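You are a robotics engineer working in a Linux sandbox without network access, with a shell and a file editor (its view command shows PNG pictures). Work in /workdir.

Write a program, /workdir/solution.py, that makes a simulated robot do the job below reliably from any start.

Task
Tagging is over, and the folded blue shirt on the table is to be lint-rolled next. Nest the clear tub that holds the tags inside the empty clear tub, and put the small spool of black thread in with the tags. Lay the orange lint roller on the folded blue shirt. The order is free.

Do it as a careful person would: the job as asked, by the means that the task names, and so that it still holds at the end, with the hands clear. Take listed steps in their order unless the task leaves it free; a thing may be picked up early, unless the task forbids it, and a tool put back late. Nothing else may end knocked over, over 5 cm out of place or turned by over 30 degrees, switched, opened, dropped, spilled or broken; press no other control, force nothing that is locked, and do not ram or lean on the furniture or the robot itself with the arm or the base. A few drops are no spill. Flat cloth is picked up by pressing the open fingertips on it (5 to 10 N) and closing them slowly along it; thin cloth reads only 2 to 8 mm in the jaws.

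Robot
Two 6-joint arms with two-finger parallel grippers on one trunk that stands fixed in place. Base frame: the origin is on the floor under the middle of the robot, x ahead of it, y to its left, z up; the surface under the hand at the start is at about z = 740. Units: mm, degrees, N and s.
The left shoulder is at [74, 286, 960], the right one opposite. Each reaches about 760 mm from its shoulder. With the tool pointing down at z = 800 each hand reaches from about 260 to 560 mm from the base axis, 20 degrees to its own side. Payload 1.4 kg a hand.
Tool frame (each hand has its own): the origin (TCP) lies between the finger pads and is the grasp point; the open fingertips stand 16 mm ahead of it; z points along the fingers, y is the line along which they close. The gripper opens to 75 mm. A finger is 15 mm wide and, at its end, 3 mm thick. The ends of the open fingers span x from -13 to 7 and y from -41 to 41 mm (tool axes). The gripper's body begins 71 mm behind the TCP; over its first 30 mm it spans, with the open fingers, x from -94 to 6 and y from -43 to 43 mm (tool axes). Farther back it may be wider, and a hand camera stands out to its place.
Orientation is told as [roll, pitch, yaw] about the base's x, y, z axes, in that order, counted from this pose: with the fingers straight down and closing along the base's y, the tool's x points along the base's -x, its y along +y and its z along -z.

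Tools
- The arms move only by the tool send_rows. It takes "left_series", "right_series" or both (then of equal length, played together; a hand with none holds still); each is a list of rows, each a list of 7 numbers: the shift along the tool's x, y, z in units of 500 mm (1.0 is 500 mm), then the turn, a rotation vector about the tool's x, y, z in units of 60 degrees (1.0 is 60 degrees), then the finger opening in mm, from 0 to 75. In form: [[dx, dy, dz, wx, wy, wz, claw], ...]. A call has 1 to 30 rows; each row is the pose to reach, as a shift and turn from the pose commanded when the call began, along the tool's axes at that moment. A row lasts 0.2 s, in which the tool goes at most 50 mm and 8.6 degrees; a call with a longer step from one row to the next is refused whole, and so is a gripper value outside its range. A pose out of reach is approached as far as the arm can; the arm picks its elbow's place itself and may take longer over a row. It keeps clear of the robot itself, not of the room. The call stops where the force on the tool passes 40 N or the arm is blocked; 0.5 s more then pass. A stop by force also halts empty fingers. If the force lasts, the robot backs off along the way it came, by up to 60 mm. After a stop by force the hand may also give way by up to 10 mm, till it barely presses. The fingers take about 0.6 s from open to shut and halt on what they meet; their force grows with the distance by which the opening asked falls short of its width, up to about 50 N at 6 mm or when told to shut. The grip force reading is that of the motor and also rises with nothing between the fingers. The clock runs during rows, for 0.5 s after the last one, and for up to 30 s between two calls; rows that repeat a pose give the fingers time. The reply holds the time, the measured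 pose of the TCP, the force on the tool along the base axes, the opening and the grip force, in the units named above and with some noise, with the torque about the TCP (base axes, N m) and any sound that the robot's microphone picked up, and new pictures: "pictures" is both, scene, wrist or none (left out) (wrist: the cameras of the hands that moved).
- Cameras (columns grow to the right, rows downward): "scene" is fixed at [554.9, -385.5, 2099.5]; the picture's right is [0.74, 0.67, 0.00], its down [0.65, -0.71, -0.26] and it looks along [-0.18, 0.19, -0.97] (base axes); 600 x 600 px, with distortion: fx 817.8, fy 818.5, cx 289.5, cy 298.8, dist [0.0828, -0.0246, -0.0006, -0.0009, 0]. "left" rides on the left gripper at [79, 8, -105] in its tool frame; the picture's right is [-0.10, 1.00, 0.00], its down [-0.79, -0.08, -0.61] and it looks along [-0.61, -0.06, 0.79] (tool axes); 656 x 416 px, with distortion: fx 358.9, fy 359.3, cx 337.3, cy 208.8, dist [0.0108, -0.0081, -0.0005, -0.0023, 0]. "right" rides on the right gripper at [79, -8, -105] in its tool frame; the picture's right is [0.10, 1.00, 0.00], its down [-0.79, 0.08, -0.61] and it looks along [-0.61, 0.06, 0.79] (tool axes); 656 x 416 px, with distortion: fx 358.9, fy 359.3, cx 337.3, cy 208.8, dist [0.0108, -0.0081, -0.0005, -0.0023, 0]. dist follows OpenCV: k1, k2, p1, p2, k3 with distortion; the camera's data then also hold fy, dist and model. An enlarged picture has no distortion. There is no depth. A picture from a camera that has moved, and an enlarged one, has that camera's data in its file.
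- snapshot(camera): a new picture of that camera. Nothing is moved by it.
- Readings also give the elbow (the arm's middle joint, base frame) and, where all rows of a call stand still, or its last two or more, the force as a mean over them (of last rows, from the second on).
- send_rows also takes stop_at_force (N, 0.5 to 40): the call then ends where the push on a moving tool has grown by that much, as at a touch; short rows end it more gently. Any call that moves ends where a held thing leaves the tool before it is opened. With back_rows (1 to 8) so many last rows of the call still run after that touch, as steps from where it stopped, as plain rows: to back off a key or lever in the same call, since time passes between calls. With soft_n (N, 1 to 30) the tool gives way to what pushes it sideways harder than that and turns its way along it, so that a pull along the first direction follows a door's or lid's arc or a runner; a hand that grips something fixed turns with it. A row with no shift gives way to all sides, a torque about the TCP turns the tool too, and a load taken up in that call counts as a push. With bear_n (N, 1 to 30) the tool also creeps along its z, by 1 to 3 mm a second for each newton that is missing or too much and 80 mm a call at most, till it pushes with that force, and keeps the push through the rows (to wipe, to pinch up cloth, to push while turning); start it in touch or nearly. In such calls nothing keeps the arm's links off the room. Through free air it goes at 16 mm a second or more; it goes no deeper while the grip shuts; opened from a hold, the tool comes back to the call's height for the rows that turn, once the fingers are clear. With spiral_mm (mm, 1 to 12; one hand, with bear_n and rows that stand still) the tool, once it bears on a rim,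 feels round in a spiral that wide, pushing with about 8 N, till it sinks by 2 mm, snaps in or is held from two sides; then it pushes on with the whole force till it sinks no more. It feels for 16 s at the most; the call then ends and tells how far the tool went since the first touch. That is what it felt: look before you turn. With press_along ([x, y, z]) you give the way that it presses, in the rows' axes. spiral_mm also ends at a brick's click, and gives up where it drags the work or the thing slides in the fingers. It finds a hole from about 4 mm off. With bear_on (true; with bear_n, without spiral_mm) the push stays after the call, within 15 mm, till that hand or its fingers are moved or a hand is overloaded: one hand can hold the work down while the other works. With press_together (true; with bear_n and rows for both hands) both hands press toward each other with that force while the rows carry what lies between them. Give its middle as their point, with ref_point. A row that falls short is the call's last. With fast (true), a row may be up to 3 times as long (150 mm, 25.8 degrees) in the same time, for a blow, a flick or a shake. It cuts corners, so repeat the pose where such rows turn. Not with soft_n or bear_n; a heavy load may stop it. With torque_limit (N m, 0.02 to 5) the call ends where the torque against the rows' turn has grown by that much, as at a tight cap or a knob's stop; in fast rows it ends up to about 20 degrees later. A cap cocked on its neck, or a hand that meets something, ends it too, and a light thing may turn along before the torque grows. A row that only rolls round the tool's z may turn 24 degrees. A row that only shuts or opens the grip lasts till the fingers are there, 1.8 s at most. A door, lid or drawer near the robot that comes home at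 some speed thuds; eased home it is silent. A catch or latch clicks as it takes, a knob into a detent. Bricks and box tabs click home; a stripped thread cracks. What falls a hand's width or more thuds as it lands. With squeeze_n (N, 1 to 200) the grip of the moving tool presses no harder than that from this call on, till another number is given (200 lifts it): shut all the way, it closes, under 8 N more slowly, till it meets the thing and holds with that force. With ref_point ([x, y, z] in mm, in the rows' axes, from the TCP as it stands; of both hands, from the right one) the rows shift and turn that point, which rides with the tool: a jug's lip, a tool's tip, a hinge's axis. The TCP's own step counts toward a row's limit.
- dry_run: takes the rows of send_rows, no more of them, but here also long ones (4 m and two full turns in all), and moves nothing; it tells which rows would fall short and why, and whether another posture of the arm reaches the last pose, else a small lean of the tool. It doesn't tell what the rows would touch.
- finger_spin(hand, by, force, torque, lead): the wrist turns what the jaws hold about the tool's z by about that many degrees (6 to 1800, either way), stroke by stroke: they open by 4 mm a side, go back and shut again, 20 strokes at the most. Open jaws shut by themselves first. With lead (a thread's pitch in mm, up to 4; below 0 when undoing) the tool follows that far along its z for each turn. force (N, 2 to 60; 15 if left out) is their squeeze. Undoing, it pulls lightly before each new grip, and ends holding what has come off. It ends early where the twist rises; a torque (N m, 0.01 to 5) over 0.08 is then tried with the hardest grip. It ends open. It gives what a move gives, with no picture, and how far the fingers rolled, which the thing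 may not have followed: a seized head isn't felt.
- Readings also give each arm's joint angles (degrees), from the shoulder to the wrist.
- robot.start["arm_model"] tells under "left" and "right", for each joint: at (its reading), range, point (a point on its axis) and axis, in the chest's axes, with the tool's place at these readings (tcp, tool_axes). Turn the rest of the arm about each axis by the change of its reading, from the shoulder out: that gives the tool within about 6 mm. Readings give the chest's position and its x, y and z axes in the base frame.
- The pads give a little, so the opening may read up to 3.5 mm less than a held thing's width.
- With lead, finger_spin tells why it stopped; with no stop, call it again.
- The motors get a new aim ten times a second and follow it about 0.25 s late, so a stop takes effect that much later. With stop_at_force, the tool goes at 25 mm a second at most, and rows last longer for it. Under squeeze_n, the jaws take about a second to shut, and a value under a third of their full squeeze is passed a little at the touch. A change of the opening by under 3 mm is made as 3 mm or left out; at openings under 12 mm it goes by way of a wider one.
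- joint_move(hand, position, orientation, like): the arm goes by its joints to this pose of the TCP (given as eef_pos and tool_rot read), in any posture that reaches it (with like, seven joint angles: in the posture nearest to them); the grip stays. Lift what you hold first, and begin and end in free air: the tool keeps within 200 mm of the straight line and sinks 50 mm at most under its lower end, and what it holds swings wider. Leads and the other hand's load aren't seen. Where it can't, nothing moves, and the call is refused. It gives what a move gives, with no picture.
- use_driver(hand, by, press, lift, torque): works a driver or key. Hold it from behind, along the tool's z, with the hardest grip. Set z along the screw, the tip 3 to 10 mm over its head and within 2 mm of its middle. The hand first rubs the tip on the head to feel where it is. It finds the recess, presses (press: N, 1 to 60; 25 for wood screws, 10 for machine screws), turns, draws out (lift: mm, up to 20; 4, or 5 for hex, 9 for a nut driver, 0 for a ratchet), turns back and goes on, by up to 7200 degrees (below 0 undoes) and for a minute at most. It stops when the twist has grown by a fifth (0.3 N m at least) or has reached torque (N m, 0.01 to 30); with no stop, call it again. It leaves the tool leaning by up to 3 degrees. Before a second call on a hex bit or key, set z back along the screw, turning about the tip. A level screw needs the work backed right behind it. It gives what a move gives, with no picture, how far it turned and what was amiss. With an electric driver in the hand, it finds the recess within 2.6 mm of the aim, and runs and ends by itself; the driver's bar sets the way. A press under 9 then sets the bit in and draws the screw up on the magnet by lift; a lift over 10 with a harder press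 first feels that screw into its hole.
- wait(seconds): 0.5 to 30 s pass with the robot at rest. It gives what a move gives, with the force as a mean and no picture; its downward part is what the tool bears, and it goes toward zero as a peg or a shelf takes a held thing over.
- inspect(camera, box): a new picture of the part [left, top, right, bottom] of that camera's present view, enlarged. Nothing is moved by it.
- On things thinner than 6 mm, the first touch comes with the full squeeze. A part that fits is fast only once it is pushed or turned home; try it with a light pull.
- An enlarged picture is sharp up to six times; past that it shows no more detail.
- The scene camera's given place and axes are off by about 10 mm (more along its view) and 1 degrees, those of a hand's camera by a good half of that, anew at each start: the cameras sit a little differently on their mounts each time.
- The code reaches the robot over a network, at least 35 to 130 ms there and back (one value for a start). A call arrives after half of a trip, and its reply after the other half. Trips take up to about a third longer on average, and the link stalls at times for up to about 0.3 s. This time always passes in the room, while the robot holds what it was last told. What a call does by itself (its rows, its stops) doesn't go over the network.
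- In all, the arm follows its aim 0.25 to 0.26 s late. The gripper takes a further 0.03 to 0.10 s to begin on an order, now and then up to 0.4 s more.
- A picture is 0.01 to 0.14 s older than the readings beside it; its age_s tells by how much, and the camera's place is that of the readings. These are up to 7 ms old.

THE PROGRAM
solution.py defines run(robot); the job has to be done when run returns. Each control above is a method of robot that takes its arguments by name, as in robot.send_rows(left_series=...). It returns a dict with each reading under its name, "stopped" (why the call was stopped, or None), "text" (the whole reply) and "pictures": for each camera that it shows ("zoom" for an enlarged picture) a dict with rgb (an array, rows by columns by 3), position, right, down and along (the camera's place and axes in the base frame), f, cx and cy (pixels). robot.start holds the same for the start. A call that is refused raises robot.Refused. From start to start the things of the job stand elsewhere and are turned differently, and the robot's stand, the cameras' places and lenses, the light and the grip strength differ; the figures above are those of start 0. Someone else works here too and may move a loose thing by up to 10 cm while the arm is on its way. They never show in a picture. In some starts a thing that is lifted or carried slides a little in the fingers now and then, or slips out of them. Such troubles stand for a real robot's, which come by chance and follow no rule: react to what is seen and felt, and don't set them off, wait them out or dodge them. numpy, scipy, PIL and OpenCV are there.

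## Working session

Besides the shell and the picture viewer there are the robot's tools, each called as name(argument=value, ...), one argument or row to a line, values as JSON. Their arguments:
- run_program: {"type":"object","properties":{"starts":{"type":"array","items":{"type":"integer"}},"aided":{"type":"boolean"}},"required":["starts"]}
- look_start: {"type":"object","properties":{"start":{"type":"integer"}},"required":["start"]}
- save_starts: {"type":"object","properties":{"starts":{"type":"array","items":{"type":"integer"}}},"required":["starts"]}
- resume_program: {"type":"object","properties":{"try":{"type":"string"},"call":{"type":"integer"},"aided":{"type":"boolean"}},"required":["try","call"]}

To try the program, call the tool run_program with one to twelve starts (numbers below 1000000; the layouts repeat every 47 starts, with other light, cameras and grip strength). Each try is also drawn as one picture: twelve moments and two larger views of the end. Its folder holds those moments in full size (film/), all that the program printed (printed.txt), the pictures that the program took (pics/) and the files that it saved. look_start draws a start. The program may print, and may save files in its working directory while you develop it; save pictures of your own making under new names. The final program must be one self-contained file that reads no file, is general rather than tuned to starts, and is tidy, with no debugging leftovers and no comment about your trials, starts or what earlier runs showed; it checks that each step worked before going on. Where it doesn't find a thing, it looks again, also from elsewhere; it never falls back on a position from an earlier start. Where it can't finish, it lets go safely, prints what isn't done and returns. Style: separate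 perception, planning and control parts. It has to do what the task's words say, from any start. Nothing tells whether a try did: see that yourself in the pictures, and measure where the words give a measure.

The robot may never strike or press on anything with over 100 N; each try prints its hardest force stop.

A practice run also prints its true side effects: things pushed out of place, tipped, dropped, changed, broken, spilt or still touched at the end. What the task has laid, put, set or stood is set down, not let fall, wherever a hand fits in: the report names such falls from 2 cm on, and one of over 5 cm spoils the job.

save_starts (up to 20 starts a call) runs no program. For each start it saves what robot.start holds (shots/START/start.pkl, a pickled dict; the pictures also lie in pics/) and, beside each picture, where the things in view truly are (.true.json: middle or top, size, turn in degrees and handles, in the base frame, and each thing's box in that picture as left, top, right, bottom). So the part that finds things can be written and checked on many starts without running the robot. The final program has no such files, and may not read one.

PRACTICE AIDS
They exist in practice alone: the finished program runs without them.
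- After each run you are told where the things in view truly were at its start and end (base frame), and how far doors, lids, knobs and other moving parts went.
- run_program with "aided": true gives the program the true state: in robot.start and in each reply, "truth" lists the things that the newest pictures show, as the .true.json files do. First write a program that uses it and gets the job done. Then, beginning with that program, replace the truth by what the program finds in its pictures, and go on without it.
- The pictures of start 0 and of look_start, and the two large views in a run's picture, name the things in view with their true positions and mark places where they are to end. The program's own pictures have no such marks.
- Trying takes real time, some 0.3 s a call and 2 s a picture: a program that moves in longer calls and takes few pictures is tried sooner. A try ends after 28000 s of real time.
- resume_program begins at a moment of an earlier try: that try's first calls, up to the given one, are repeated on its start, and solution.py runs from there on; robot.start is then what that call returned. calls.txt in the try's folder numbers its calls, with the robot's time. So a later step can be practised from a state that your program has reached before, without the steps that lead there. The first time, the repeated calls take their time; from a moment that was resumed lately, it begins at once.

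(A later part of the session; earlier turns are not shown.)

```bash
cd /workdir && cat parts/35_layout.py parts/40_kin.py
```

```text
# ======================================================================================
# Perception: the layout, a dict from each thing's name to its pose (for the shirt, its outline)
# ======================================================================================

WORK_AREA = Grid([30.0, -820.0], [980.0, 780.0], 2.0)
BODIES = {"tag tub": Tub.body(), "empty tub": Tub.body(), "spool": Spool.body(), "roller": Roller.body()}


def bodies_of(layout):
    return [transform(pose, BODIES[name]) for name, pose in layout.items() if name in BODIES]


def grid_around(pose, half):
    return Grid(pose[:2, 3] - half, pose[:2, 3] + half, 2.0)


def best_fit(fits, least):
    return max((fit for fit in fits if fit.share > least and fit.in_view > 0.3), key=lambda fit: fit.share, default=None)


def find_level_tubs(view, grid):
    """The tubs that stand level, singly or nested, and how well the picture bears out the one with the tags."""
    found, fits, share = {}, [], 0.0
    for pose in Tub.places(view, grid):
        single = Tub.fit(view, pose, 20.0)
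        if Tub.dark_share(view, single.pose) < 0.08:
            fits.append((single, {"empty tub": single.pose}))
        else:
            nest = Tub.match(view, pose, 20.0, (0.0, Tub.NESTED_RISE))
            fits += [(single, {"tag tub": single.pose}),
                     (nest, {"empty tub": nest.pose, "tag tub": raised(nest.pose, Tub.NESTED_RISE)})]
    note("tubs", [(list(tubs), fit.pose[:2, 3], fit.share, fit.in_view) for fit, tubs in fits if fit.share > 0.7])
    for fit, tubs in sorted(fits, key=lambda item: -item[0].share):
        apart = all(gap_between(fit.pose, pose)[0] > 110.0 for pose in found.values())
        if fit.share > max(0.8, 1.0 - 0.3 * fit.in_view) and fit.in_view > 0.35 and apart and not set(tubs) & set(found):
            found.update(tubs)
            share = fit.share if "tag tub" in tubs else share
    return found, share


def find_tubs(view, grid, before):
    """Both tubs. Unless they plainly stand apart, a tag tub that lies askew is looked for as well."""
    found, share = find_level_tubs(view, grid)
    likely = {**before, **found}
    if not {"tag tub", "empty tub"} <= set(likely) or (len(found) == 2 and share > 0.85 and not tubs_are_nested(found)):
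        return found
    searches = ((likely["tag tub"], 9.0), (levelled(likely["tag tub"], TABLE_Z + 24.0), 38.0))
    upper, lower = max((Tub.fit_pair(view, pose, likely["empty tub"], span) for pose, span in searches),
                       key=lambda fits: fits[0].share + fits[1].share)
    note("pair", upper.pose[:3, 3], np.degrees(tilt_of(upper.pose)), upper.share, upper.in_view, lower.pose[:2, 3], lower.share, lower.in_view)
    if upper.share > max(share + 0.04, 0.78) and upper.in_view > 0.35 and Tub.dark_share(view, upper.pose) > 0.08:
        found["tag tub"] = upper.pose
        if lower.share > 0.75:
            found["empty tub"] = lower.pose
    return found


def is_inside(spool, tub):
    x, y, _ = transform(inverse(tub), spool[:3, 3])
    return rounded_distance(x, y, *Tub.FLANGE_IN[:3]) < -6.0


def find_spool(view, grid, tub):
    fits = Spool.search(view, grid)
    if tub is not None:
        floor = tub @ flat_pose(0.0, 0.0, 0.0, Tub.TAGS_Z - TABLE_Z)
        inside = [Fit(floor @ fit.pose, fit.share, fit.in_view)
                  for fit in Spool.search(view.in_frame(floor), grid_around(np.eye(4), 120.0))]
        fits = [fit for fit in fits if not is_inside(fit.pose, tub)] + [fit for fit in inside if is_inside(fit.pose, tub)]
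    note("spool", [(fit.pose[:3, 3], Spool.stands(fit.pose), fit.share) for fit in sorted(fits, key=lambda fit: -fit.share)[:3]])
    fit = best_fit(fits, 0.68)
    return {"spool": fit.pose} if fit else {}


def find_roller(view, grid):
    fit = best_fit([fit for fit in Roller.search(view, grid) if Roller.handle_evidence(view, fit.pose) > 0.13], 0.62)
    note("roller", fit and (fit.pose[:2, 3], fit.share, Roller.handle_evidence(view, fit.pose)))
    return {"roller": fit.pose} if fit else {}


def find_things(view, grid, names, before):
    """Those of the named things that the view shows within the grid; `before` is the layout as last known."""
    found = find_tubs(view, grid, before) if {"tag tub", "empty tub"} & set(names) else {}
    if "spool" in names:
        found.update(find_spool(view, grid, {**before, **found}.get("tag tub")))
    if "roller" in names:
        found.update(find_roller(view, grid))
    if "shirt" in names:
        found["shirt"] = Shirt.search(view, grid, found.get("roller"))
    return {name: pose for name, pose in found.items() if pose is not None}


def confirm(view, name, layout):
    """The thing's exact pose if a hand's view shows it about where the layout has it, else None."""
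    pose, (kind, least) = layout[name], {"spool": (Spool, 0.55), "roller": (Roller, 0.55)}.get(name, (Tub, 0.8))
    if name == "tag tub" and Tub.is_askew(pose) and "empty tub" in layout:
        fit = Tub.fit_pair(view, pose, layout["empty tub"], 9.0)[0]
    else:
        fit = kind.fit(view, pose, 12.0)
    note("confirm", name, (inverse(pose) @ fit.pose)[:3, 3], np.degrees(gap_between(pose, fit.pose)[1]), fit.share, fit.in_view)
    if kind is not Roller:
        least -= 0.12 * is_near(fit.pose, pose, 4.0, 2.0)
        return fit.pose if fit.share > least and fit.in_view > 0.2 else None
    note("handle", Roller.handle_evidence(view, pose))
    if fit.share > least and fit.in_view > 0.6:
        return shifted(pose, fit.pose[:3, 3] - pose[:3, 3])
    return pose if Roller.frame_shows(view, pose) else None


def tubs_are_nested(layout):
    upper, lower = layout["tag tub"], layout["empty tub"]
    return gap_between(upper, raised(lower, Tub.NESTED_RISE))[0] < 6.0 and tilt_of(upper) < rad(5)


def spool_is_with_tags(layout):
    return is_inside(layout["spool"], layout["tag tub"])


def roller_is_on_shirt(layout):
    return layout["shirt"].depth_of(transform(layout["roller"], Roller.FEET)).min() > 5.0


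class SceneCamera:
    """The fixed camera. Its first survey sets the map that all poses refer to."""

    PART = 0.35

    def __init__(self, robot):
        self.robot, self.lens = robot, View(robot.start["pictures"]["scene"])
        self.size = np.array([self.lens.width, self.lens.height])
        self.view = self.cast = self.table = self.base = None

    def _enlarged(self, corner):
        """A part of the picture; its upper left corner is given in shares of the whole."""
        corner = np.clip(corner, 0.0, 1.0 - self.PART)
        box = np.rint([corner * self.size, (corner + self.PART) * self.size]).astype(int)
        return self.robot.inspect(camera="scene", box=box.ravel().tolist())["pictures"]["zoom"]

    def glance(self, pose):
        """An enlarged view of what lies round this pose."""
        view = View(self._enlarged(self.lens.project(pose[:3, 3], self.view.pose) / self.size - self.PART / 2))
        view.pose = self.view.pose
        return view.balanced(self.cast)

    def survey(self, before):
        view = stitch([self._enlarged(corner) for corner in itertools.product(np.linspace(0.0, 1.0 - self.PART, 3), repeat=2)])
        if self.view is None:
            self.cast = colour_cast(view)
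            heights = (Tub.seeming_height(view, pose) for pose in Tub.places(view.balanced(self.cast), WORK_AREA))
            heights = list(itertools.islice(filter(None, heights), 2)) or [TABLE_Z]
            view.pose = raised(view.pose, TABLE_Z - np.mean(heights))
            self.base = Platform.search(view)
        else:
            view.balanced(self.cast).pose = self.view.pose
        layout = find_things(view, WORK_AREA, THINGS, before)
        self.view, self.table = view, TableMap(view, bodies_of(layout))
        return layout

    def bare_table(self, room, lifted=np.zeros((0, 3))):
        """A test of which points lie over bare table, with that much room, once the body `lifted` is gone."""
        bare = wood_mask(self.view).astype(np.uint8)
        gone = np.zeros_like(bare)
        fill_hull(self.view, gone, lifted)
        bare, seen = WORK_AREA.render(self.view, bare | cv2.dilate(gone, disc(6)), TABLE_Z)
        bare = cv2.morphologyEx(bare * seen, cv2.MORPH_CLOSE, disc(2))
        bare = cv2.erode(bare, disc(room / WORK_AREA.step), borderValue=0)
        return lambda points: sample(bare, WORK_AREA.cells(points)) > 0

# ======================================================================================
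# Planning: the arms
# ======================================================================================

class Kinematics:
    """Closed-form inverse kinematics of one arm: a swivel, three parallel hinges, a side hinge, a roll."""

    JOINTS = [0, 1, 3, 4, 5, 6]

    def __init__(self, start, hand):
        model = start["arm_model"][hand]
        chest = make_pose(np.array(start["chest axes"], float).T, start["chest position"])
        points = transform(chest, model["point"])[self.JOINTS]
        axes = unit(np.array(model["axis"], float)[self.JOINTS] @ chest[:3, :3].T)
        tool = chest @ make_pose(np.array(model["tool_axes"], float).T, model["tcp"])
        self.limits = rad(np.array(model["range"], float)[self.JOINTS])
        self.base = points[0, :2]
        self.shoulder = np.array([np.linalg.norm(points[1, :2] - self.base), points[1, 2]])
        self.upper_arm = np.linalg.norm(points[2] - points[1])
        self.forearm = np.linalg.norm(points[3] - points[2])
        wrist = points[5] + axes[5] * ((points[4] - points[5]) @ axes[5])
        self.wrist_link = np.linalg.norm(wrist - points[3])
        self.wrist_in_tool = transform(inverse(tool), wrist)
        outward = unit(np.append(points[3, :2] - self.base, 0.0))
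        across = np.cross(UP, outward)
        side_axis = unit(np.cross(across, tool[:3, 2]))
        own_axes = np.array([UP, across, across, across, -side_axis, tool[:3, 2]])
        self.signs = np.sign(np.sum(own_axes * axes, axis=1))
        angles = self._angles(tool[None])[0][0]
        self.zero = wrap(rad(np.array(model["at"], float)[self.JOINTS]) - self.signs * angles)

    def _angles(self, poses):
        tool_y, tool_z = poses[:, :3, 1], poses[:, :3, 2]
        wrist = poses[:, :3, :3] @ self.wrist_in_tool + poses[:, :3, 3]
        offset = wrist[:, :2] - self.base
        swivel = np.arctan2(offset[:, 1], offset[:, 0])
        outward = np.stack([np.cos(swivel), np.sin(swivel), 0 * swivel], axis=1)
        across = np.cross(UP, outward)
        link_pitch = np.arctan2(-tool_z[:, 2], np.sum(tool_z * outward, axis=1))
        out = np.linalg.norm(offset, axis=1) - self.wrist_link * np.cos(link_pitch) - self.shoulder[0]
        up = wrist[:, 2] + self.wrist_link * np.sin(link_pitch) - self.shoulder[1]
        span = np.hypot(out, up)
        a, b = self.upper_arm, self.forearm
        bend = np.arccos(np.clip((span ** 2 - a * a - b * b) / (2 * a * b), -1.0, 1.0))
        lift = np.arctan2(-up, out) - np.arctan2(b * np.sin(bend), a + b * np.cos(bend))
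        side = np.arcsin(np.clip(np.sum(tool_z * across, axis=1), -1.0, 1.0))
        side_axis = unit(np.cross(across, tool_z))
        unrolled_y = np.cross(tool_z, side_axis)
        roll = np.arctan2(-np.sum(tool_y * side_axis, axis=1), np.sum(tool_y * unrolled_y, axis=1))
        angles = np.stack([swivel, lift, bend, link_pitch - lift - bend, side, roll], axis=1)
        return angles, a + b - span

    def solve(self, poses):
        """Joint angles for tool poses, and how much farther the arm could stretch at each."""
        angles, spare = self._angles(np.asarray(poses).reshape(-1, 4, 4))
        middle = self.limits.mean(axis=1)
        return wrap(self.signs * angles + self.zero - middle) + middle, spare

    def margin(self, poses):
        """Room left to the nearest limit, in mm of stretch or degrees of a joint; below zero is out of reach."""
        joints, spare = self.solve(poses)
        room = np.minimum(joints - self.limits[:, 0], self.limits[:, 1] - joints)
        return np.minimum(np.degrees(room.min(axis=1)), spare)

    def within_reach(self, pose):
        """The pose, drawn toward the arm's base and down if it lies just out of reach."""
        inward = unit(np.append(self.base - pose[:2, 3], 0.0)) - 0.5 * UP
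        poses = np.array([shifted(pose, distance * inward) for distance in np.arange(25.0)])
        return poses[np.argmax(self.margin(poses) > 1.5)]

    def readings(self, pose):
        return np.insert(np.degrees(self.solve(pose)[0][0]), 2, 0.0).tolist()

    def jacobians(self, poses):
        """At each pose: the shift and turn of the tool, in base axes, for a turn of each joint."""
        swivel, lift, bend = self._angles(poses)[0].T[:3, :, None]
        outward, tool_z = np.hstack([np.cos(swivel), np.sin(swivel), 0 * swivel]), poses[:, :3, 2]
        across, wrist = np.cross(UP, outward), poses[:, :3, :3] @ self.wrist_in_tool + poses[:, :3, 3]
        foot = np.append(self.base, self.shoulder[1]) + 0 * outward
        shoulder = foot + self.shoulder[0] * outward
        elbow = shoulder + self.upper_arm * (np.cos(lift) * outward - np.sin(lift) * UP)
        hinge = elbow + self.forearm * (np.cos(lift + bend) * outward - np.sin(lift + bend) * UP)
        axes = np.stack([UP + 0 * outward, across, across, across, unit(np.cross(tool_z, across)), tool_z], axis=1)
        arms = poses[:, None, :3, 3] - np.stack([foot, shoulder, elbow, hinge, wrist, wrist], axis=1)
        return np.concatenate([np.cross(axes, arms), axes], axis=2).transpose(0, 2, 1) * self.signs


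class Calibration:
    """How the tool's true pose on the table map differs from its reading.

    The difference is a small shift, turn and scale of the map and, for each arm, an offset of each joint and of
    the tool on the wrist. All are learnt from the located pictures; one that disagrees with the rest counts little.
    """

    MIDDLE = np.array([450.0, 0.0, TABLE_Z])
    NOISE = np.concatenate([[1.5] * 3, rad([0.25] * 3)])
    MAP_SPREAD = np.concatenate([[30.0, 30.0, 2.0], rad([0.3, 0.3, 1.0]), [0.005]])
    ARM_SPREAD = np.concatenate([rad([1.5, 1.3, 1.3, 2.7, 1.5, 2.2]), [2.0] * 3, rad([0.5] * 3)])

    def __init__(self, kinematics):
        self.kinematics = kinematics
        self.spread = np.concatenate([self.MAP_SPREAD, self.ARM_SPREAD, self.ARM_SPREAD])
        self.expected = self.values = np.zeros(len(self.spread))
        self.seen, self.seen_base = {}, None

    def anchor(self, base):
        """Takes in where the robot's base frame is seen to be on the map."""
        self.seen_base = base
        self.expected[:6] = step_between(make_pose(position=self.MIDDLE), base @ make_pose(position=self.MIDDLE))
        self.spread[[0, 1, 5]] = 5.0, 7.0, rad(0.5)

    def _slopes(self, hand, reads):
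        slopes, arms = np.zeros((len(reads), 6, len(self.spread))), reads[:, :3, 3] - self.MIDDLE
        slopes[:, :, :6] = np.eye(6)
        slopes[:, :3, 3:6] = np.cross(arms[:, None], np.eye(3))
        slopes[:, :3, 6] = arms
        own = slopes[:, :, len(self.MAP_SPREAD) + len(self.ARM_SPREAD) * HANDS.index(hand):]
        own[:, :, :6] = self.kinematics[hand].jacobians(reads)
        own[:, :3, 6:9] = own[:, 3:, 9:12] = reads[:, :3, :3]
        return slopes

    def learn(self, hand, reads, trues):
        """Takes in all poses that this hand's tool has been seen at, with their readings."""
        self.seen[hand] = self._slopes(hand, reads), np.array([step_between(*pair) for pair in zip(reads, trues)])
        slopes, errors = (np.concatenate(parts) for parts in zip(*self.seen.values()))
        slopes, errors, weights = slopes / self.NOISE[:, None], errors / self.NOISE, np.ones(len(errors))
        for _ in range(8):
            self.values = np.linalg.solve(np.einsum("n,nij,nik->jk", weights, slopes, slopes) + np.diag(self.spread ** -2),
                                          np.einsum("n,nij,ni->j", weights, slopes, errors) + self.expected / self.spread ** 2)
            weights = 1 / (1 + np.mean((errors - slopes @ self.values) ** 2, axis=1))

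    def _errors(self, hand, reads):
        return self._slopes(hand, reads) @ self.values

    def true_pose(self, hand, read):
        return stepped(read, self._errors(hand, read[None])[0])

    def read_poses(self, hand, trues, rounds=3):
        trues = np.asarray(trues).reshape(-1, 4, 4)
        reads = inverse(self.base()) @ trues
        for _ in range(rounds):
            reads = stepped(trues, -self._errors(hand, reads))
        return reads

    def base(self):
        """The robot's base frame on the map."""
        if self.seen_base is not None:
            return self.seen_base
        rotation = turn(self.values[3:6])
        return make_pose(rotation, self.values[:3] + self.MIDDLE - rotation @ self.MIDDLE)

    def margin(self, hand, poses):
        """The arm's room to its limits at true poses of the tool, which may come in an array of any shape."""
        return self.kinematics[hand].margin(self.read_poses(hand, poses, 1)).reshape(np.shape(poses)[:-2])
```

```bash
cd /workdir && cat parts/50_plan.py parts/60_arm.py
```

```text
# ======================================================================================
# Planning: room for the hand
# ======================================================================================

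@dataclass
class Block:
    """A prism on a rounded rectangle (half x, half y, corner radius); with a `wall` it is hollow."""
    pose: np.ndarray
    outline: tuple
    height: float
    wall: float = np.inf

    def distances(self, points):
        """How far the points lie beside the block, and how far above its top."""
        local = transform(inverse(self.pose), points)
        beside = rounded_distance(local[..., 0], local[..., 1], *self.outline)
        return np.maximum(beside, -beside - self.wall), local[..., 2] - self.height


def clearance(points, blocks):
    return min((np.maximum(*block.distances(points)).min() for block in blocks), default=np.inf)


def tub_blocks(pose):
    return [Block(pose, Tub.FLANGE_OUT[:3], Tub.HEIGHT, 12.0)]


def spool_blocks(pose):
    radius, top = (Spool.RADIUS, Spool.HALF) if Spool.stands(pose) else (24.0, Spool.RADIUS)
    return [Block(make_pose(position=pose[:3, 3]), (radius,) * 3, top)]


def roller_blocks(pose):
    parts = ((23.0, (47.0, 59.0, 20.0), 47.0), (110.0, (40.0, 15.0, 2.0), 47.0), (171.0, (22.0, 15.0, 8.0), 30.0))
    return [Block(pose @ flat_pose(x, 0.0, 0.0, 0.0), outline, height) for x, outline, height in parts]


def platform_blocks(base):
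    return [Block(base @ flat_pose(*Platform.MIDDLE, 0.0, 0.0), (*Platform.HALF, 1.0), Platform.TOP)]


BLOCKS = {"tag tub": tub_blocks, "empty tub": tub_blocks, "spool": spool_blocks, "roller": roller_blocks}


def blocks_of(layout, names):
    return [block for name in names if name in layout and name in BLOCKS for block in BLOCKS[name](layout[name])]


HAND_BULK = np.vstack([lattice((50, 25), (43, 21.5), (15, 15)) + [-44, 0, -86],
                       lattice((50, 50), (52, 52), (20, 20)) + [-44, 0, -145],
                       lattice((14, 14), (22, 22), (15, 15)) + [79, 0, -105],
                       lattice((12, 12), (15, 15), (0, 1)) + [38, 0, -96]])


def finger_points(opening):
    return np.vstack([line for side in (-1, 1) for line in finger_lines(opening, side)])


def stand_off(tools):
    """Where the hand takes its last look before a grasp, and where it goes back to after letting go."""
    return drawn_back(tools, 60.0)


# ======================================================================================
# Planning: how each thing is held and where it may go
# ======================================================================================

@dataclass
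class Grasp:
    tool: np.ndarray        # the tool's pose in the thing's own frame
    width: float            # of what lies between the pads
    cost: float = 0.0

    def opening(self):
        return self.width + 24.0

    def holds_at(self, gap):
        return max(1.2, self.width - 9.0) < gap < self.width + 9.0


def tool_pose(position, yaw=0.0, tilt=0.0, lean=0.0, pad=(0.0, 0.0)):
    """A tool pose with the pads' point (x, z) at `position`; `lean` turns about the closing line, `tilt` slants it."""
    rotation = turn([0.0, 0.0, yaw]) @ FINGERS_DOWN @ turn([tilt, 0.0, 0.0]) @ turn([0.0, lean, 0.0])
    return make_pose(rotation, position - rotation @ [pad[0], 0.0, pad[1]])


def lowest_pad_point(lean):
    return FINGER_PAD[np.argmax(FINGER_PAD @ [-np.sin(lean), np.cos(lean)])]


LEANS = rad(np.arange(-40, 41, 8))


def tub_grasps(pose):
    """One wall is pinched across its flange and its ledge, which keeps the tub from swinging in the fingers.

    What lies in a leaning tub has slid to its low end, so a pinch toward the high end costs more.
    """
    slant, depth, grasps = rad(13), 19.0, []
    long_walls = [(side, along, 60.3, 58.0, abs(along) / 15) for side in (-90, 90) for along in (0, -15, 15, -30, 30)]
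    short_walls = [(side, 0, 87.3, 31.0, 3.0) for side in (0, 180)]
    for (side, along, out, straight, cost), way, lean in itertools.product(long_walls + short_walls, (1, -1), LEANS):
        tips = np.array([along, out - depth * np.sin(slant), Tub.HEIGHT - depth * np.cos(slant)])
        tool = tool_pose(tips, (1 - way) * np.pi / 2, way * slant, lean, lowest_pad_point(lean))
        fingers = transform(tool, finger_points(0.0))
        if np.abs(fingers[fingers[:, 2] < Tub.HEIGHT + 4.0, 0]).max() < straight:
            wall = flat_pose(0.0, 0.0, rad(side), 0.0)
            uphill = max(along * (pose @ wall)[2, 0], 0.0)
            grasps.append(Grasp(wall @ tool, 5.5, cost + (lean / rad(20)) ** 2 + uphill))
    return grasps


def spool_grasps(pose):
    if Spool.stands(pose):
        return [Grasp(tool_pose(5.0 * UP, yaw, 0.0, lean, (-3.0, 1.0)), 2 * Spool.RADIUS, (lean / rad(25)) ** 2)
                for yaw, lean in itertools.product(rad(np.arange(0, 360, 15)), LEANS)]
    from_table = inverse(Spool.lying(0.0, 0.0, 0.0, 0.0))
    return [Grasp(from_table @ tool_pose(4.0 * UP, quarter * np.pi / 2, 0.0, lean, lowest_pad_point(lean)),
                  2 * (Spool.HALF if quarter % 2 else Spool.RADIUS), (lean / rad(20)) ** 2 + 2.0 * (quarter % 2))
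            for quarter, lean in itertools.product(range(4), LEANS)]


def roller_grasps(_):
    """By the handle if the arm reaches it, else by the fork's band; never by the sticky roll."""
    grasps, yaws = [], (0.0, np.pi)
    for x, yaw, tilt, lean, depth in itertools.product((94.0, 104.0, 114.0, 124.0), yaws, rad(np.arange(-55, 56, 11)),
                                                       rad(np.arange(-48, 49, 12)), (8.0, 0.0)):
        cost = (tilt / rad(35)) ** 2 + (lean / rad(30)) ** 2 + (x - 94.0) / 20 + (8.0 - depth) / 8
        grasp = Grasp(tool_pose(Roller.on_axis(x, 0.0), yaw, tilt, lean, (-4.0, -depth)), 26.0, cost)
        fingers = transform(grasp.tool, finger_points(grasp.width))
        if fingers[fingers[:, 2] < 50.0, 0].min() > Roller.NECK:
            grasps.append(grasp)
    for index, side, yaw, lean in itertools.product((3, 4, 5, 6), (1, -1), yaws, rad(np.arange(-48, 49, 8))):
        before, at, after = Roller.FORK[index - 1:index + 2] * [1, side]
        tool = tool_pose([*at, 23.0], yaw + np.arctan2(*(after - before)[::-1]), 0.0, lean, lowest_pad_point(lean))
        grasp = Grasp(tool, 5.0, 5.0 + (lean / rad(30)) ** 2)
        fingers = transform(tool, finger_points(grasp.opening()))
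        if np.hypot(fingers[:, 0], fingers[:, 2] - Roller.RADIUS).min() > Roller.RADIUS + 4.0:
            grasps.append(grasp)
    return grasps


GRASPS = {"tag tub": tub_grasps, "empty tub": tub_grasps, "spool": spool_grasps, "roller": roller_grasps}


def resting_pose(name, pose):
    """The thing's pose when it rests at the origin in the way it does now."""
    if name != "spool":
        return np.eye(4)
    return Spool.standing(0.0, 0.0, 0.0) if Spool.stands(pose) else Spool.lying(0.0, 0.0, 0.0, 0.0)


def spool_goals(layout):
    rest = resting_pose("spool", layout["spool"])
    return [(layout["tag tub"] @ flat_pose(x, y, yaw, Tub.TAGS_Z) @ rest, (x / 10) ** 2 + (y / 20) ** 2)
            for x, y, _ in lattice((14, 14), (36, 18), (0, 1)) for yaw in rad(np.arange(0, 360, 15))]


def tub_goals(layout):
    """Just above the seat, where the outer fingertip comes to the lower tub's rim."""
    return [(layout["empty tub"] @ flat_pose(0.0, 0.0, yaw, Tub.NESTED_RISE + 4.5), 0.0) for yaw in (0.0, np.pi)]


def roller_goals(layout):
    shirt, goals = layout["shirt"], []
    for (x, y, _), yaw in itertools.product(lattice((30, 10), (30, 10), (0, 1)), rad(np.arange(0, 360, 10))):
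        pose = flat_pose(*(shirt.middle() + [x, y]), yaw, Shirt.TOP) @ flat_pose(-Roller.MIDDLE, 0.0, 0.0, 0.0)
        depth = shirt.depth_of(transform(pose, Roller.FEET)).min()
        if depth > 12.0:
            goals.append((pose, (max(40.0 - depth, 0.0) / 10) ** 2 + (np.hypot(x, y) / 20) ** 2))
    return goals


def table_goals(name, pose, target, is_bare):
    """Places on the bare table, between the thing and its target, to rest it for another grasp."""
    middle, rest, goals = 0.6 * pose[:2, 3] + 0.4 * target, resting_pose(name, pose), []
    for (x, y, _), yaw in itertools.product(lattice((160, 40), (160, 40), (0, 1)), rad(np.arange(0, 360, 30))):
        goal = flat_pose(*(middle + [x, y]), yaw) @ rest
        if is_bare(transform(goal, BODIES[name])).all():
            goals.append((goal, (np.hypot(x, y) / 80) ** 2))
    return goals


def nearby_goals(name, home, platform, is_bare):
    """Places clear of the platform that the thing can be slid to; if at all possible it stays near its home."""
    goals = []
    for x, y, degrees in lattice((88, 4), (88, 4), (25, 12.5)):
        goal = stepped(home, np.array([x, y, 0.0, 0.0, 0.0, rad(degrees)]))
        body = transform(goal, BODIES[name])
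        if 9.0 < (room := clearance(body, platform)) < 35.0 and is_bare(body).mean() > 0.8:
            shift = np.hypot(x, y)
            goals.append((goal, shift / 40 + max(shift - 43.5, 0.0) + (max(24.0 - room, 0.0) / 6) ** 2))
    return goals


# ======================================================================================
# Planning: moving a thing
# ======================================================================================

@dataclass
class Plan:
    hand: str
    grasp: Grasp
    goal: np.ndarray        # the thing's pose when set down
    path: list              # the tool's poses from above the start to above the goal


class Planner:
    """Chooses hand, grasp, goal and path for one thing among the others."""

    PLATFORM_ROOM = 5.0

    def __init__(self, calibration, layout, name, target, least_margin=3.0):
        self.calibration, self.name, self.least_margin = calibration, name, least_margin
        self.target = blocks_of(layout, [target])
        self.others = blocks_of(layout, set(layout) - {name, target})
        self.platform = platform_blocks(calibration.base())

    def is_caught(self, pose):
        """Whether the thing, lying there, is too near the platform to be lifted."""
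        return clearance(transform(pose, BODIES[self.name]), self.platform) < self.PLATFORM_ROOM

    def _reach_cost(self, hand, tools):
        """Grows toward the arm's limits; infinite where the tool can't come to these poses and leave them."""
        lifted = tools.copy()
        lifted[..., 2, 3] += 75.0 if self.target else 45.0
        margin = self.calibration.margin(hand, [tools, lifted, stand_off(tools)]).min(axis=0)
        return np.where(margin > self.least_margin, (np.maximum(18.0 - margin, 0.0) / 8) ** 2, np.inf)

    def _hand_fits(self, grasp, thing):
        """Whether the open hand can come straight to its grasp of the thing and touch nothing on the way."""
        tool = thing @ grasp.tool
        tools = np.linspace(tool, stand_off(tool), 4)
        fingers, bulk = placed(tools, finger_points(grasp.opening())), placed(tools, HAND_BULK)
        around = self.others + self.platform
        return (fingers[..., 2].min() > TABLE_Z + 3.0 and bulk[..., 2].min() > TABLE_Z + 18.0
                and clearance(bulk, BLOCKS[self.name](thing) + self.target + self.others) > 14.0
                and clearance(bulk, self.platform) > 19.0
                and clearance(fingers, around) > 9.0 and clearance(fingers, self.target) > 3.5)

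    def hover(self, hand, tool):
        """A pose over the tool's stand-off that is high enough to swing to, or None."""
        near = stand_off(tool)
        lowest = transform(near, np.vstack([HAND_BULK, finger_points(WIDE_OPEN)]))[:, 2].min()
        inward = unit(np.append(self.calibration.kinematics[hand].base - near[:2, 3], 0.0))
        for distance in (0.0, 25.0, 50.0, 80.0, -30.0):
            pose = shifted(near, max(TABLE_Z + 120.0 - lowest, 20.0) * UP + distance * inward)
            if self.calibration.margin(hand, pose) > self.least_margin:
                return pose
        return None

    def _lifts(self, points):
        """For the points of hand and load at each step of a way: how high it takes to clear what lies near."""
        lifts = np.maximum(TABLE_Z + 32.0 - points[..., 2].min(axis=1), np.linspace(0.0, 25.0, len(points)))
        for blocks, berth in ((self.others, 35.0), (self.target, 90.0)):
            for beside, above in (block.distances(points) for block in blocks):
                lifts = np.maximum(lifts, np.where(beside < berth, 25.0 - above, 0.0).max(axis=1))
        return maximum_filter1d(lifts, 3, mode="nearest")

    def _keeps_off_platform(self, tools, grasp):
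        """Whether hand and load have room on this way; the load may come no nearer than it is at either end."""
        rooms = [clearance(load, self.platform) for load in placed(tools @ inverse(grasp.tool), BODIES[self.name])]
        return (min(rooms) > min(20.0, rooms[0], rooms[-1]) - 1.5
                and clearance(placed(tools, HAND_BULK), self.platform) > 19.0)

    def _path(self, hand, grasp, start, goal):
        """Tool poses that carry the thing no higher than it takes, in a bow round the platform if need be; or None."""
        for bow in (0.0, 50.0, 100.0):
            things = np.array([start] + legs(start, goal, 22.0, rad(6.0)))
            things[:, 0, 3] += bow * np.sin(np.linspace(0.0, np.pi, len(things)))
            tools = things @ grasp.tool
            lifts = self._lifts(np.concatenate([placed(things, BODIES[self.name]), placed(tools, HAND_BULK),
                                                placed(tools, finger_points(grasp.width))], axis=1))
            if lifts is None:
                break
            tools[:, 2, 3] += lifts
            if self._keeps_off_platform(tools, grasp):
                steady = np.abs(np.diff(self.calibration.kinematics[hand].solve(tools)[0], axis=0)).max() < rad(40)
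                in_reach = self.calibration.margin(hand, tools).min() > self.least_margin - 1.0
                return list(tools) if steady and in_reach else None
        return None

    def lookout(self, hand, grasp, tool, view, camera, points):
        """A way from the tool's pose, up and aside, to where its camera sees most of the points past the load."""
        def merit(shift):
            seen = view.sees(view.project(points, shifted(camera, shift)))
            return seen.mean() - np.linalg.norm(shift[:2]) / 700.0

        load, above = np.vstack([HAND_BULK, transform(inverse(grasp.tool), BODIES[self.name])]), raised(tool, 12.0)
        for shift in sorted(lattice((150, 30), (150, 30), (0, 1)) + 12.0 * UP, key=merit, reverse=True):
            way = np.linspace(above, shifted(tool, shift), 5)
            if (self.calibration.margin(hand, way).min() > self.least_margin and self._keeps_off_platform(way, grasp)
                    and clearance(placed(way, load), self.others) > 20.0
                    and clearance(transform(way[-1], load), self.platform) > 20.0):
                return [above, way[-1]] if shift[:2].any() else []
        return []

    def _goal_costs(self, hand, grasp, start, goals):
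        poses, costs = np.array([pose for pose, _ in goals]), np.array([cost for _, cost in goals])
        return self._reach_cost(hand, poses @ grasp.tool) + costs + (angles_to(poses, start) / rad(120)) ** 2

    def free(self, goals):
        """Those goals at which the thing keeps off the others and the platform."""
        return [(pose, cost) for pose, cost in goals
                if clearance(transform(pose, BODIES[self.name]), self.others) > 10.0 and not self.is_caught(pose)]

    def delivery(self, hand, grasp, start, goals):
        """The best plan that brings the thing, held by this grasp, to one of the goals; or None."""
        costs = self._goal_costs(hand, grasp, start, goals) if goals else np.zeros(0)
        for index in np.argsort(costs)[:min(25, np.isfinite(costs).sum())]:
            goal = goals[index][0]
            path = self._hand_fits(grasp, goal) and self._path(hand, grasp, start, goal)
            if path and self.hover(hand, goal @ grasp.tool) is not None:
                return Plan(hand, grasp, goal, path)
        return None

    def plans(self, start, goals):
        """Ways to bring the thing from where it rests to one of the goals, the best first."""
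        grasps, goals = GRASPS[self.name](start), self.free(goals)
        options, tools = [], start @ np.array([grasp.tool for grasp in grasps])
        for hand in HANDS if goals else ():
            costs = self._reach_cost(hand, tools) + [grasp.cost for grasp in grasps]
            likely = np.argsort(costs)[:np.isfinite(costs).sum()]
            for index in itertools.islice((index for index in likely if self._hand_fits(grasps[index], start)), 200):
                options.append((costs[index] + self._goal_costs(hand, grasps[index], start, goals).min(), hand, index))
        for cost, hand, index in sorted(options):
            if np.isfinite(cost) and self.hover(hand, tools[index]) is not None:
                plan = self.delivery(hand, grasps[index], start, goals)
                if plan:
                    plan.cost = cost  # dev
                    yield plan


class SlidePlanner(Planner):
    """Plans ways on which the thing stays on the table."""

    def _lifts(self, points):
        return np.full(len(points), -1.0) if clearance(points, self.others) > 4.0 else None


# ======================================================================================
# Control: one arm with its gripper and camera
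# ======================================================================================

class Trouble(Exception):
    """A step can't go on as it was planned."""


class Arm:
    """Moves the tool to true poses on the table map, and takes located pictures."""

    FRICTION_LAG = rad([0.15, 0.65, 0.4, 0.3, 0.28, 0.3])

    def __init__(self, robot, hand, calibration):
        self.robot, self.hand, self.calibration = robot, hand, calibration
        self.kinematics = calibration.kinematics[hand]
        self.side = 1.0 if hand == "left" else -1.0
        self.reply = robot.start
        self.commanded = self.read()
        self.opening, self.parked = WIDE_OPEN, False
        self.told_mount = inverse(View(robot.start["pictures"][hand]).read_pose) @ self.read()
        self.mount_shifts, self.reads, self.cameras, self.cast = [], [], [], None

    def read(self):
        return read_tool_pose(self.reply, self.hand)

    def pose(self):
        return self.calibration.true_pose(self.hand, self.read())

    def gap(self):
        return self.reply[self.hand + "_finger_gap"]

    def mount(self):
        """The tool's pose in the camera's axes."""
        return shifted(self.told_mount, np.median(self.mount_shifts, axis=0) if self.mount_shifts else 0.0)

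    def is_calibrated(self):
        return self.hand in self.calibration.seen

    def _swing(self, read):
        angles = Rotation.from_matrix(read[:3, :3] @ FINGERS_DOWN).as_euler("xyz", degrees=True)
        try:
            self.reply = self.robot.joint_move(hand=self.hand, position=read[:3, 3].tolist(),
                                               orientation=angles.tolist(), like=self.kinematics.readings(read))
        except self.robot.Refused as refusal:
            note("refused", read[:3, 3], str(refusal))
            return False
        self.commanded, self.parked = self.read() if self.reply["stopped"] else read, False
        return not self.reply["stopped"]

    def _swing_to_reading(self, read):
        """Goes by the joints, through free air; where the robot finds no direct way, by way of a middle pose."""
        middle = tool_pose(np.array([330.0, self.side * 300.0, 970.0]))
        if not (self._swing(read) or (self._swing(middle) and self._swing(read))):
            raise Trouble(f"the {self.hand} arm finds no way to its next pose")

    def swing_to(self, pose):
        self._swing_to_reading(self.calibration.read_poses(self.hand, pose)[0])

    def park(self):
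        """Takes the hand to the robot's side, out of the scene camera's way."""
        if not self.parked:
            self._swing_to_reading(tool_pose(np.array([160.0, self.side * 570.0, 990.0]), self.side * rad(70)))
            self.parked = True

    def _rows(self, commands):
        steps = inverse(self.commanded) @ np.array(commands)
        rows = [[*(step[:3, 3] / 500.0), *(turn_vector(step[:3, :3]) / rad(60)), self.opening] for step in steps]
        return {self.hand + "_series": np.array(rows).tolist()}

    def _send(self, commands, **options):
        for first in range(0, len(commands), 30):
            part = commands[first:first + 30]
            self.reply = self.robot.send_rows(**self._rows(part), **options)
            if self.reply["stopped"] or "out of reach" in self.reply["text"]:
                self.commanded = self.read()
                note(self.reply["text"][-400:])
                raise Trouble(f"the {self.hand} arm stopped: {self.reply['stopped'] or 'out of reach'}")
            self.commanded = part[-1]

    def can_follow(self, waypoints):
        text = self.robot.dry_run(**self._rows(self.calibration.read_poses(self.hand, waypoints)))["text"]
        if "fall short" in text: note(text)
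        return "fall short" not in text

    def follow(self, waypoints, step):
        """Goes along straight legs at `step` mm a row, leading each joint by what its friction holds it back."""
        path = [self.read()]
        for waypoint in self.calibration.read_poses(self.hand, waypoints):
            path += legs(path[-1], self.kinematics.within_reach(waypoint), step, rad(0.25 * step))
        joints, jacobians = self.kinematics.solve([self.commanded] + path)[0], self.kinematics.jacobians(np.array(path))
        lead, commands = joints[0] - joints[1], [self.commanded]
        for pose, jacobian, way in zip(path[1:], jacobians[1:], np.sign(np.diff(joints[1:], axis=0))):
            lead = way * np.clip(way * lead, self.FRICTION_LAG, 2.5 * self.FRICTION_LAG)
            commands += legs(commands[-1], self.kinematics.within_reach(stepped(pose, jacobian @ lead)), 48.0, rad(8.2))
        self._send(commands[1:] + commands[-1:])

    def move_to(self, pose, step, within):
        """Goes straight to the pose and corrects what is left over; tells how far off the tool still is."""
        for _ in range(3):
            self.follow([pose], step)
            distance, angle = gap_between(self.pose(), pose)
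            note("  move", step_between(pose, self.pose())[:3], np.degrees(angle))
            if distance < within and angle < rad(0.6 * within):
                break
        return distance

    def lower(self, depth):
        """Goes straight down by that much, or till the hand or its load touches something."""
        self._send(legs(self.commanded, raised(self.commanded, -depth), 5.0, 1.0), stop_at_force=12.0)

    def set_fingers(self, opening, **options):
        self.opening = opening
        self._send([self.commanded], **options)

    def place(self, view, reply, table, hidden):
        """Gives a view, taken at the readings of `reply`, its true pose; where the table shows, the arm learns from it.

        `hidden` holds the points of the bodies that cover the table. Without a `table` nothing is learnt.
        """
        read, gap = view.read_pose @ self.told_mount, reply[self.hand + "_finger_gap"]
        if gap > WIDE_OPEN - 0.5 and len(self.mount_shifts) < 7:
            fit = find_open_fingers(view, read)
            if fit.share > 0.75:
                self.mount_shifts.append((inverse(view.pose) @ fit.pose)[:3, 3] - self.told_mount[:3, 3])
        view.pose = self.calibration.true_pose(self.hand, read) @ inverse(self.mount())
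        block_fingers(view, view.pose @ self.mount(), gap)
        cast = colour_cast(view) if self.cast is None else self.cast
        view.balanced(cast)
        guess = view.pose  # dev
        if table is not None and table.locate(view, self.is_calibrated(), hidden) and self.mount_shifts:
            self.reads, self.cameras, self.cast = self.reads + [read], self.cameras + [view.pose], cast
            self.calibration.learn(self.hand, np.array(self.reads), np.array(self.cameras) @ self.mount())
        seen = view.pose  # dev
        view.pose = self.calibration.true_pose(self.hand, read) @ inverse(self.mount())
        note("look", self.hand, getattr(view, "agreement", None), step_between(guess @ self.mount(), seen @ self.mount())[:3], np.degrees(gap_between(guess, seen)[1]), "left", gap_between(view.pose @ self.mount(), seen @ self.mount())[0], len(self.mount_shifts), view=view, seen=seen)
        return view

    def look(self, table, hidden):
        """A picture from the hand, once that has come to rest."""
        self.reply = self.robot.wait(seconds=0.5)
        return self.place(View(self.robot.snapshot(camera=self.hand)["pictures"][self.hand]), self.reply, table, hidden)
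```

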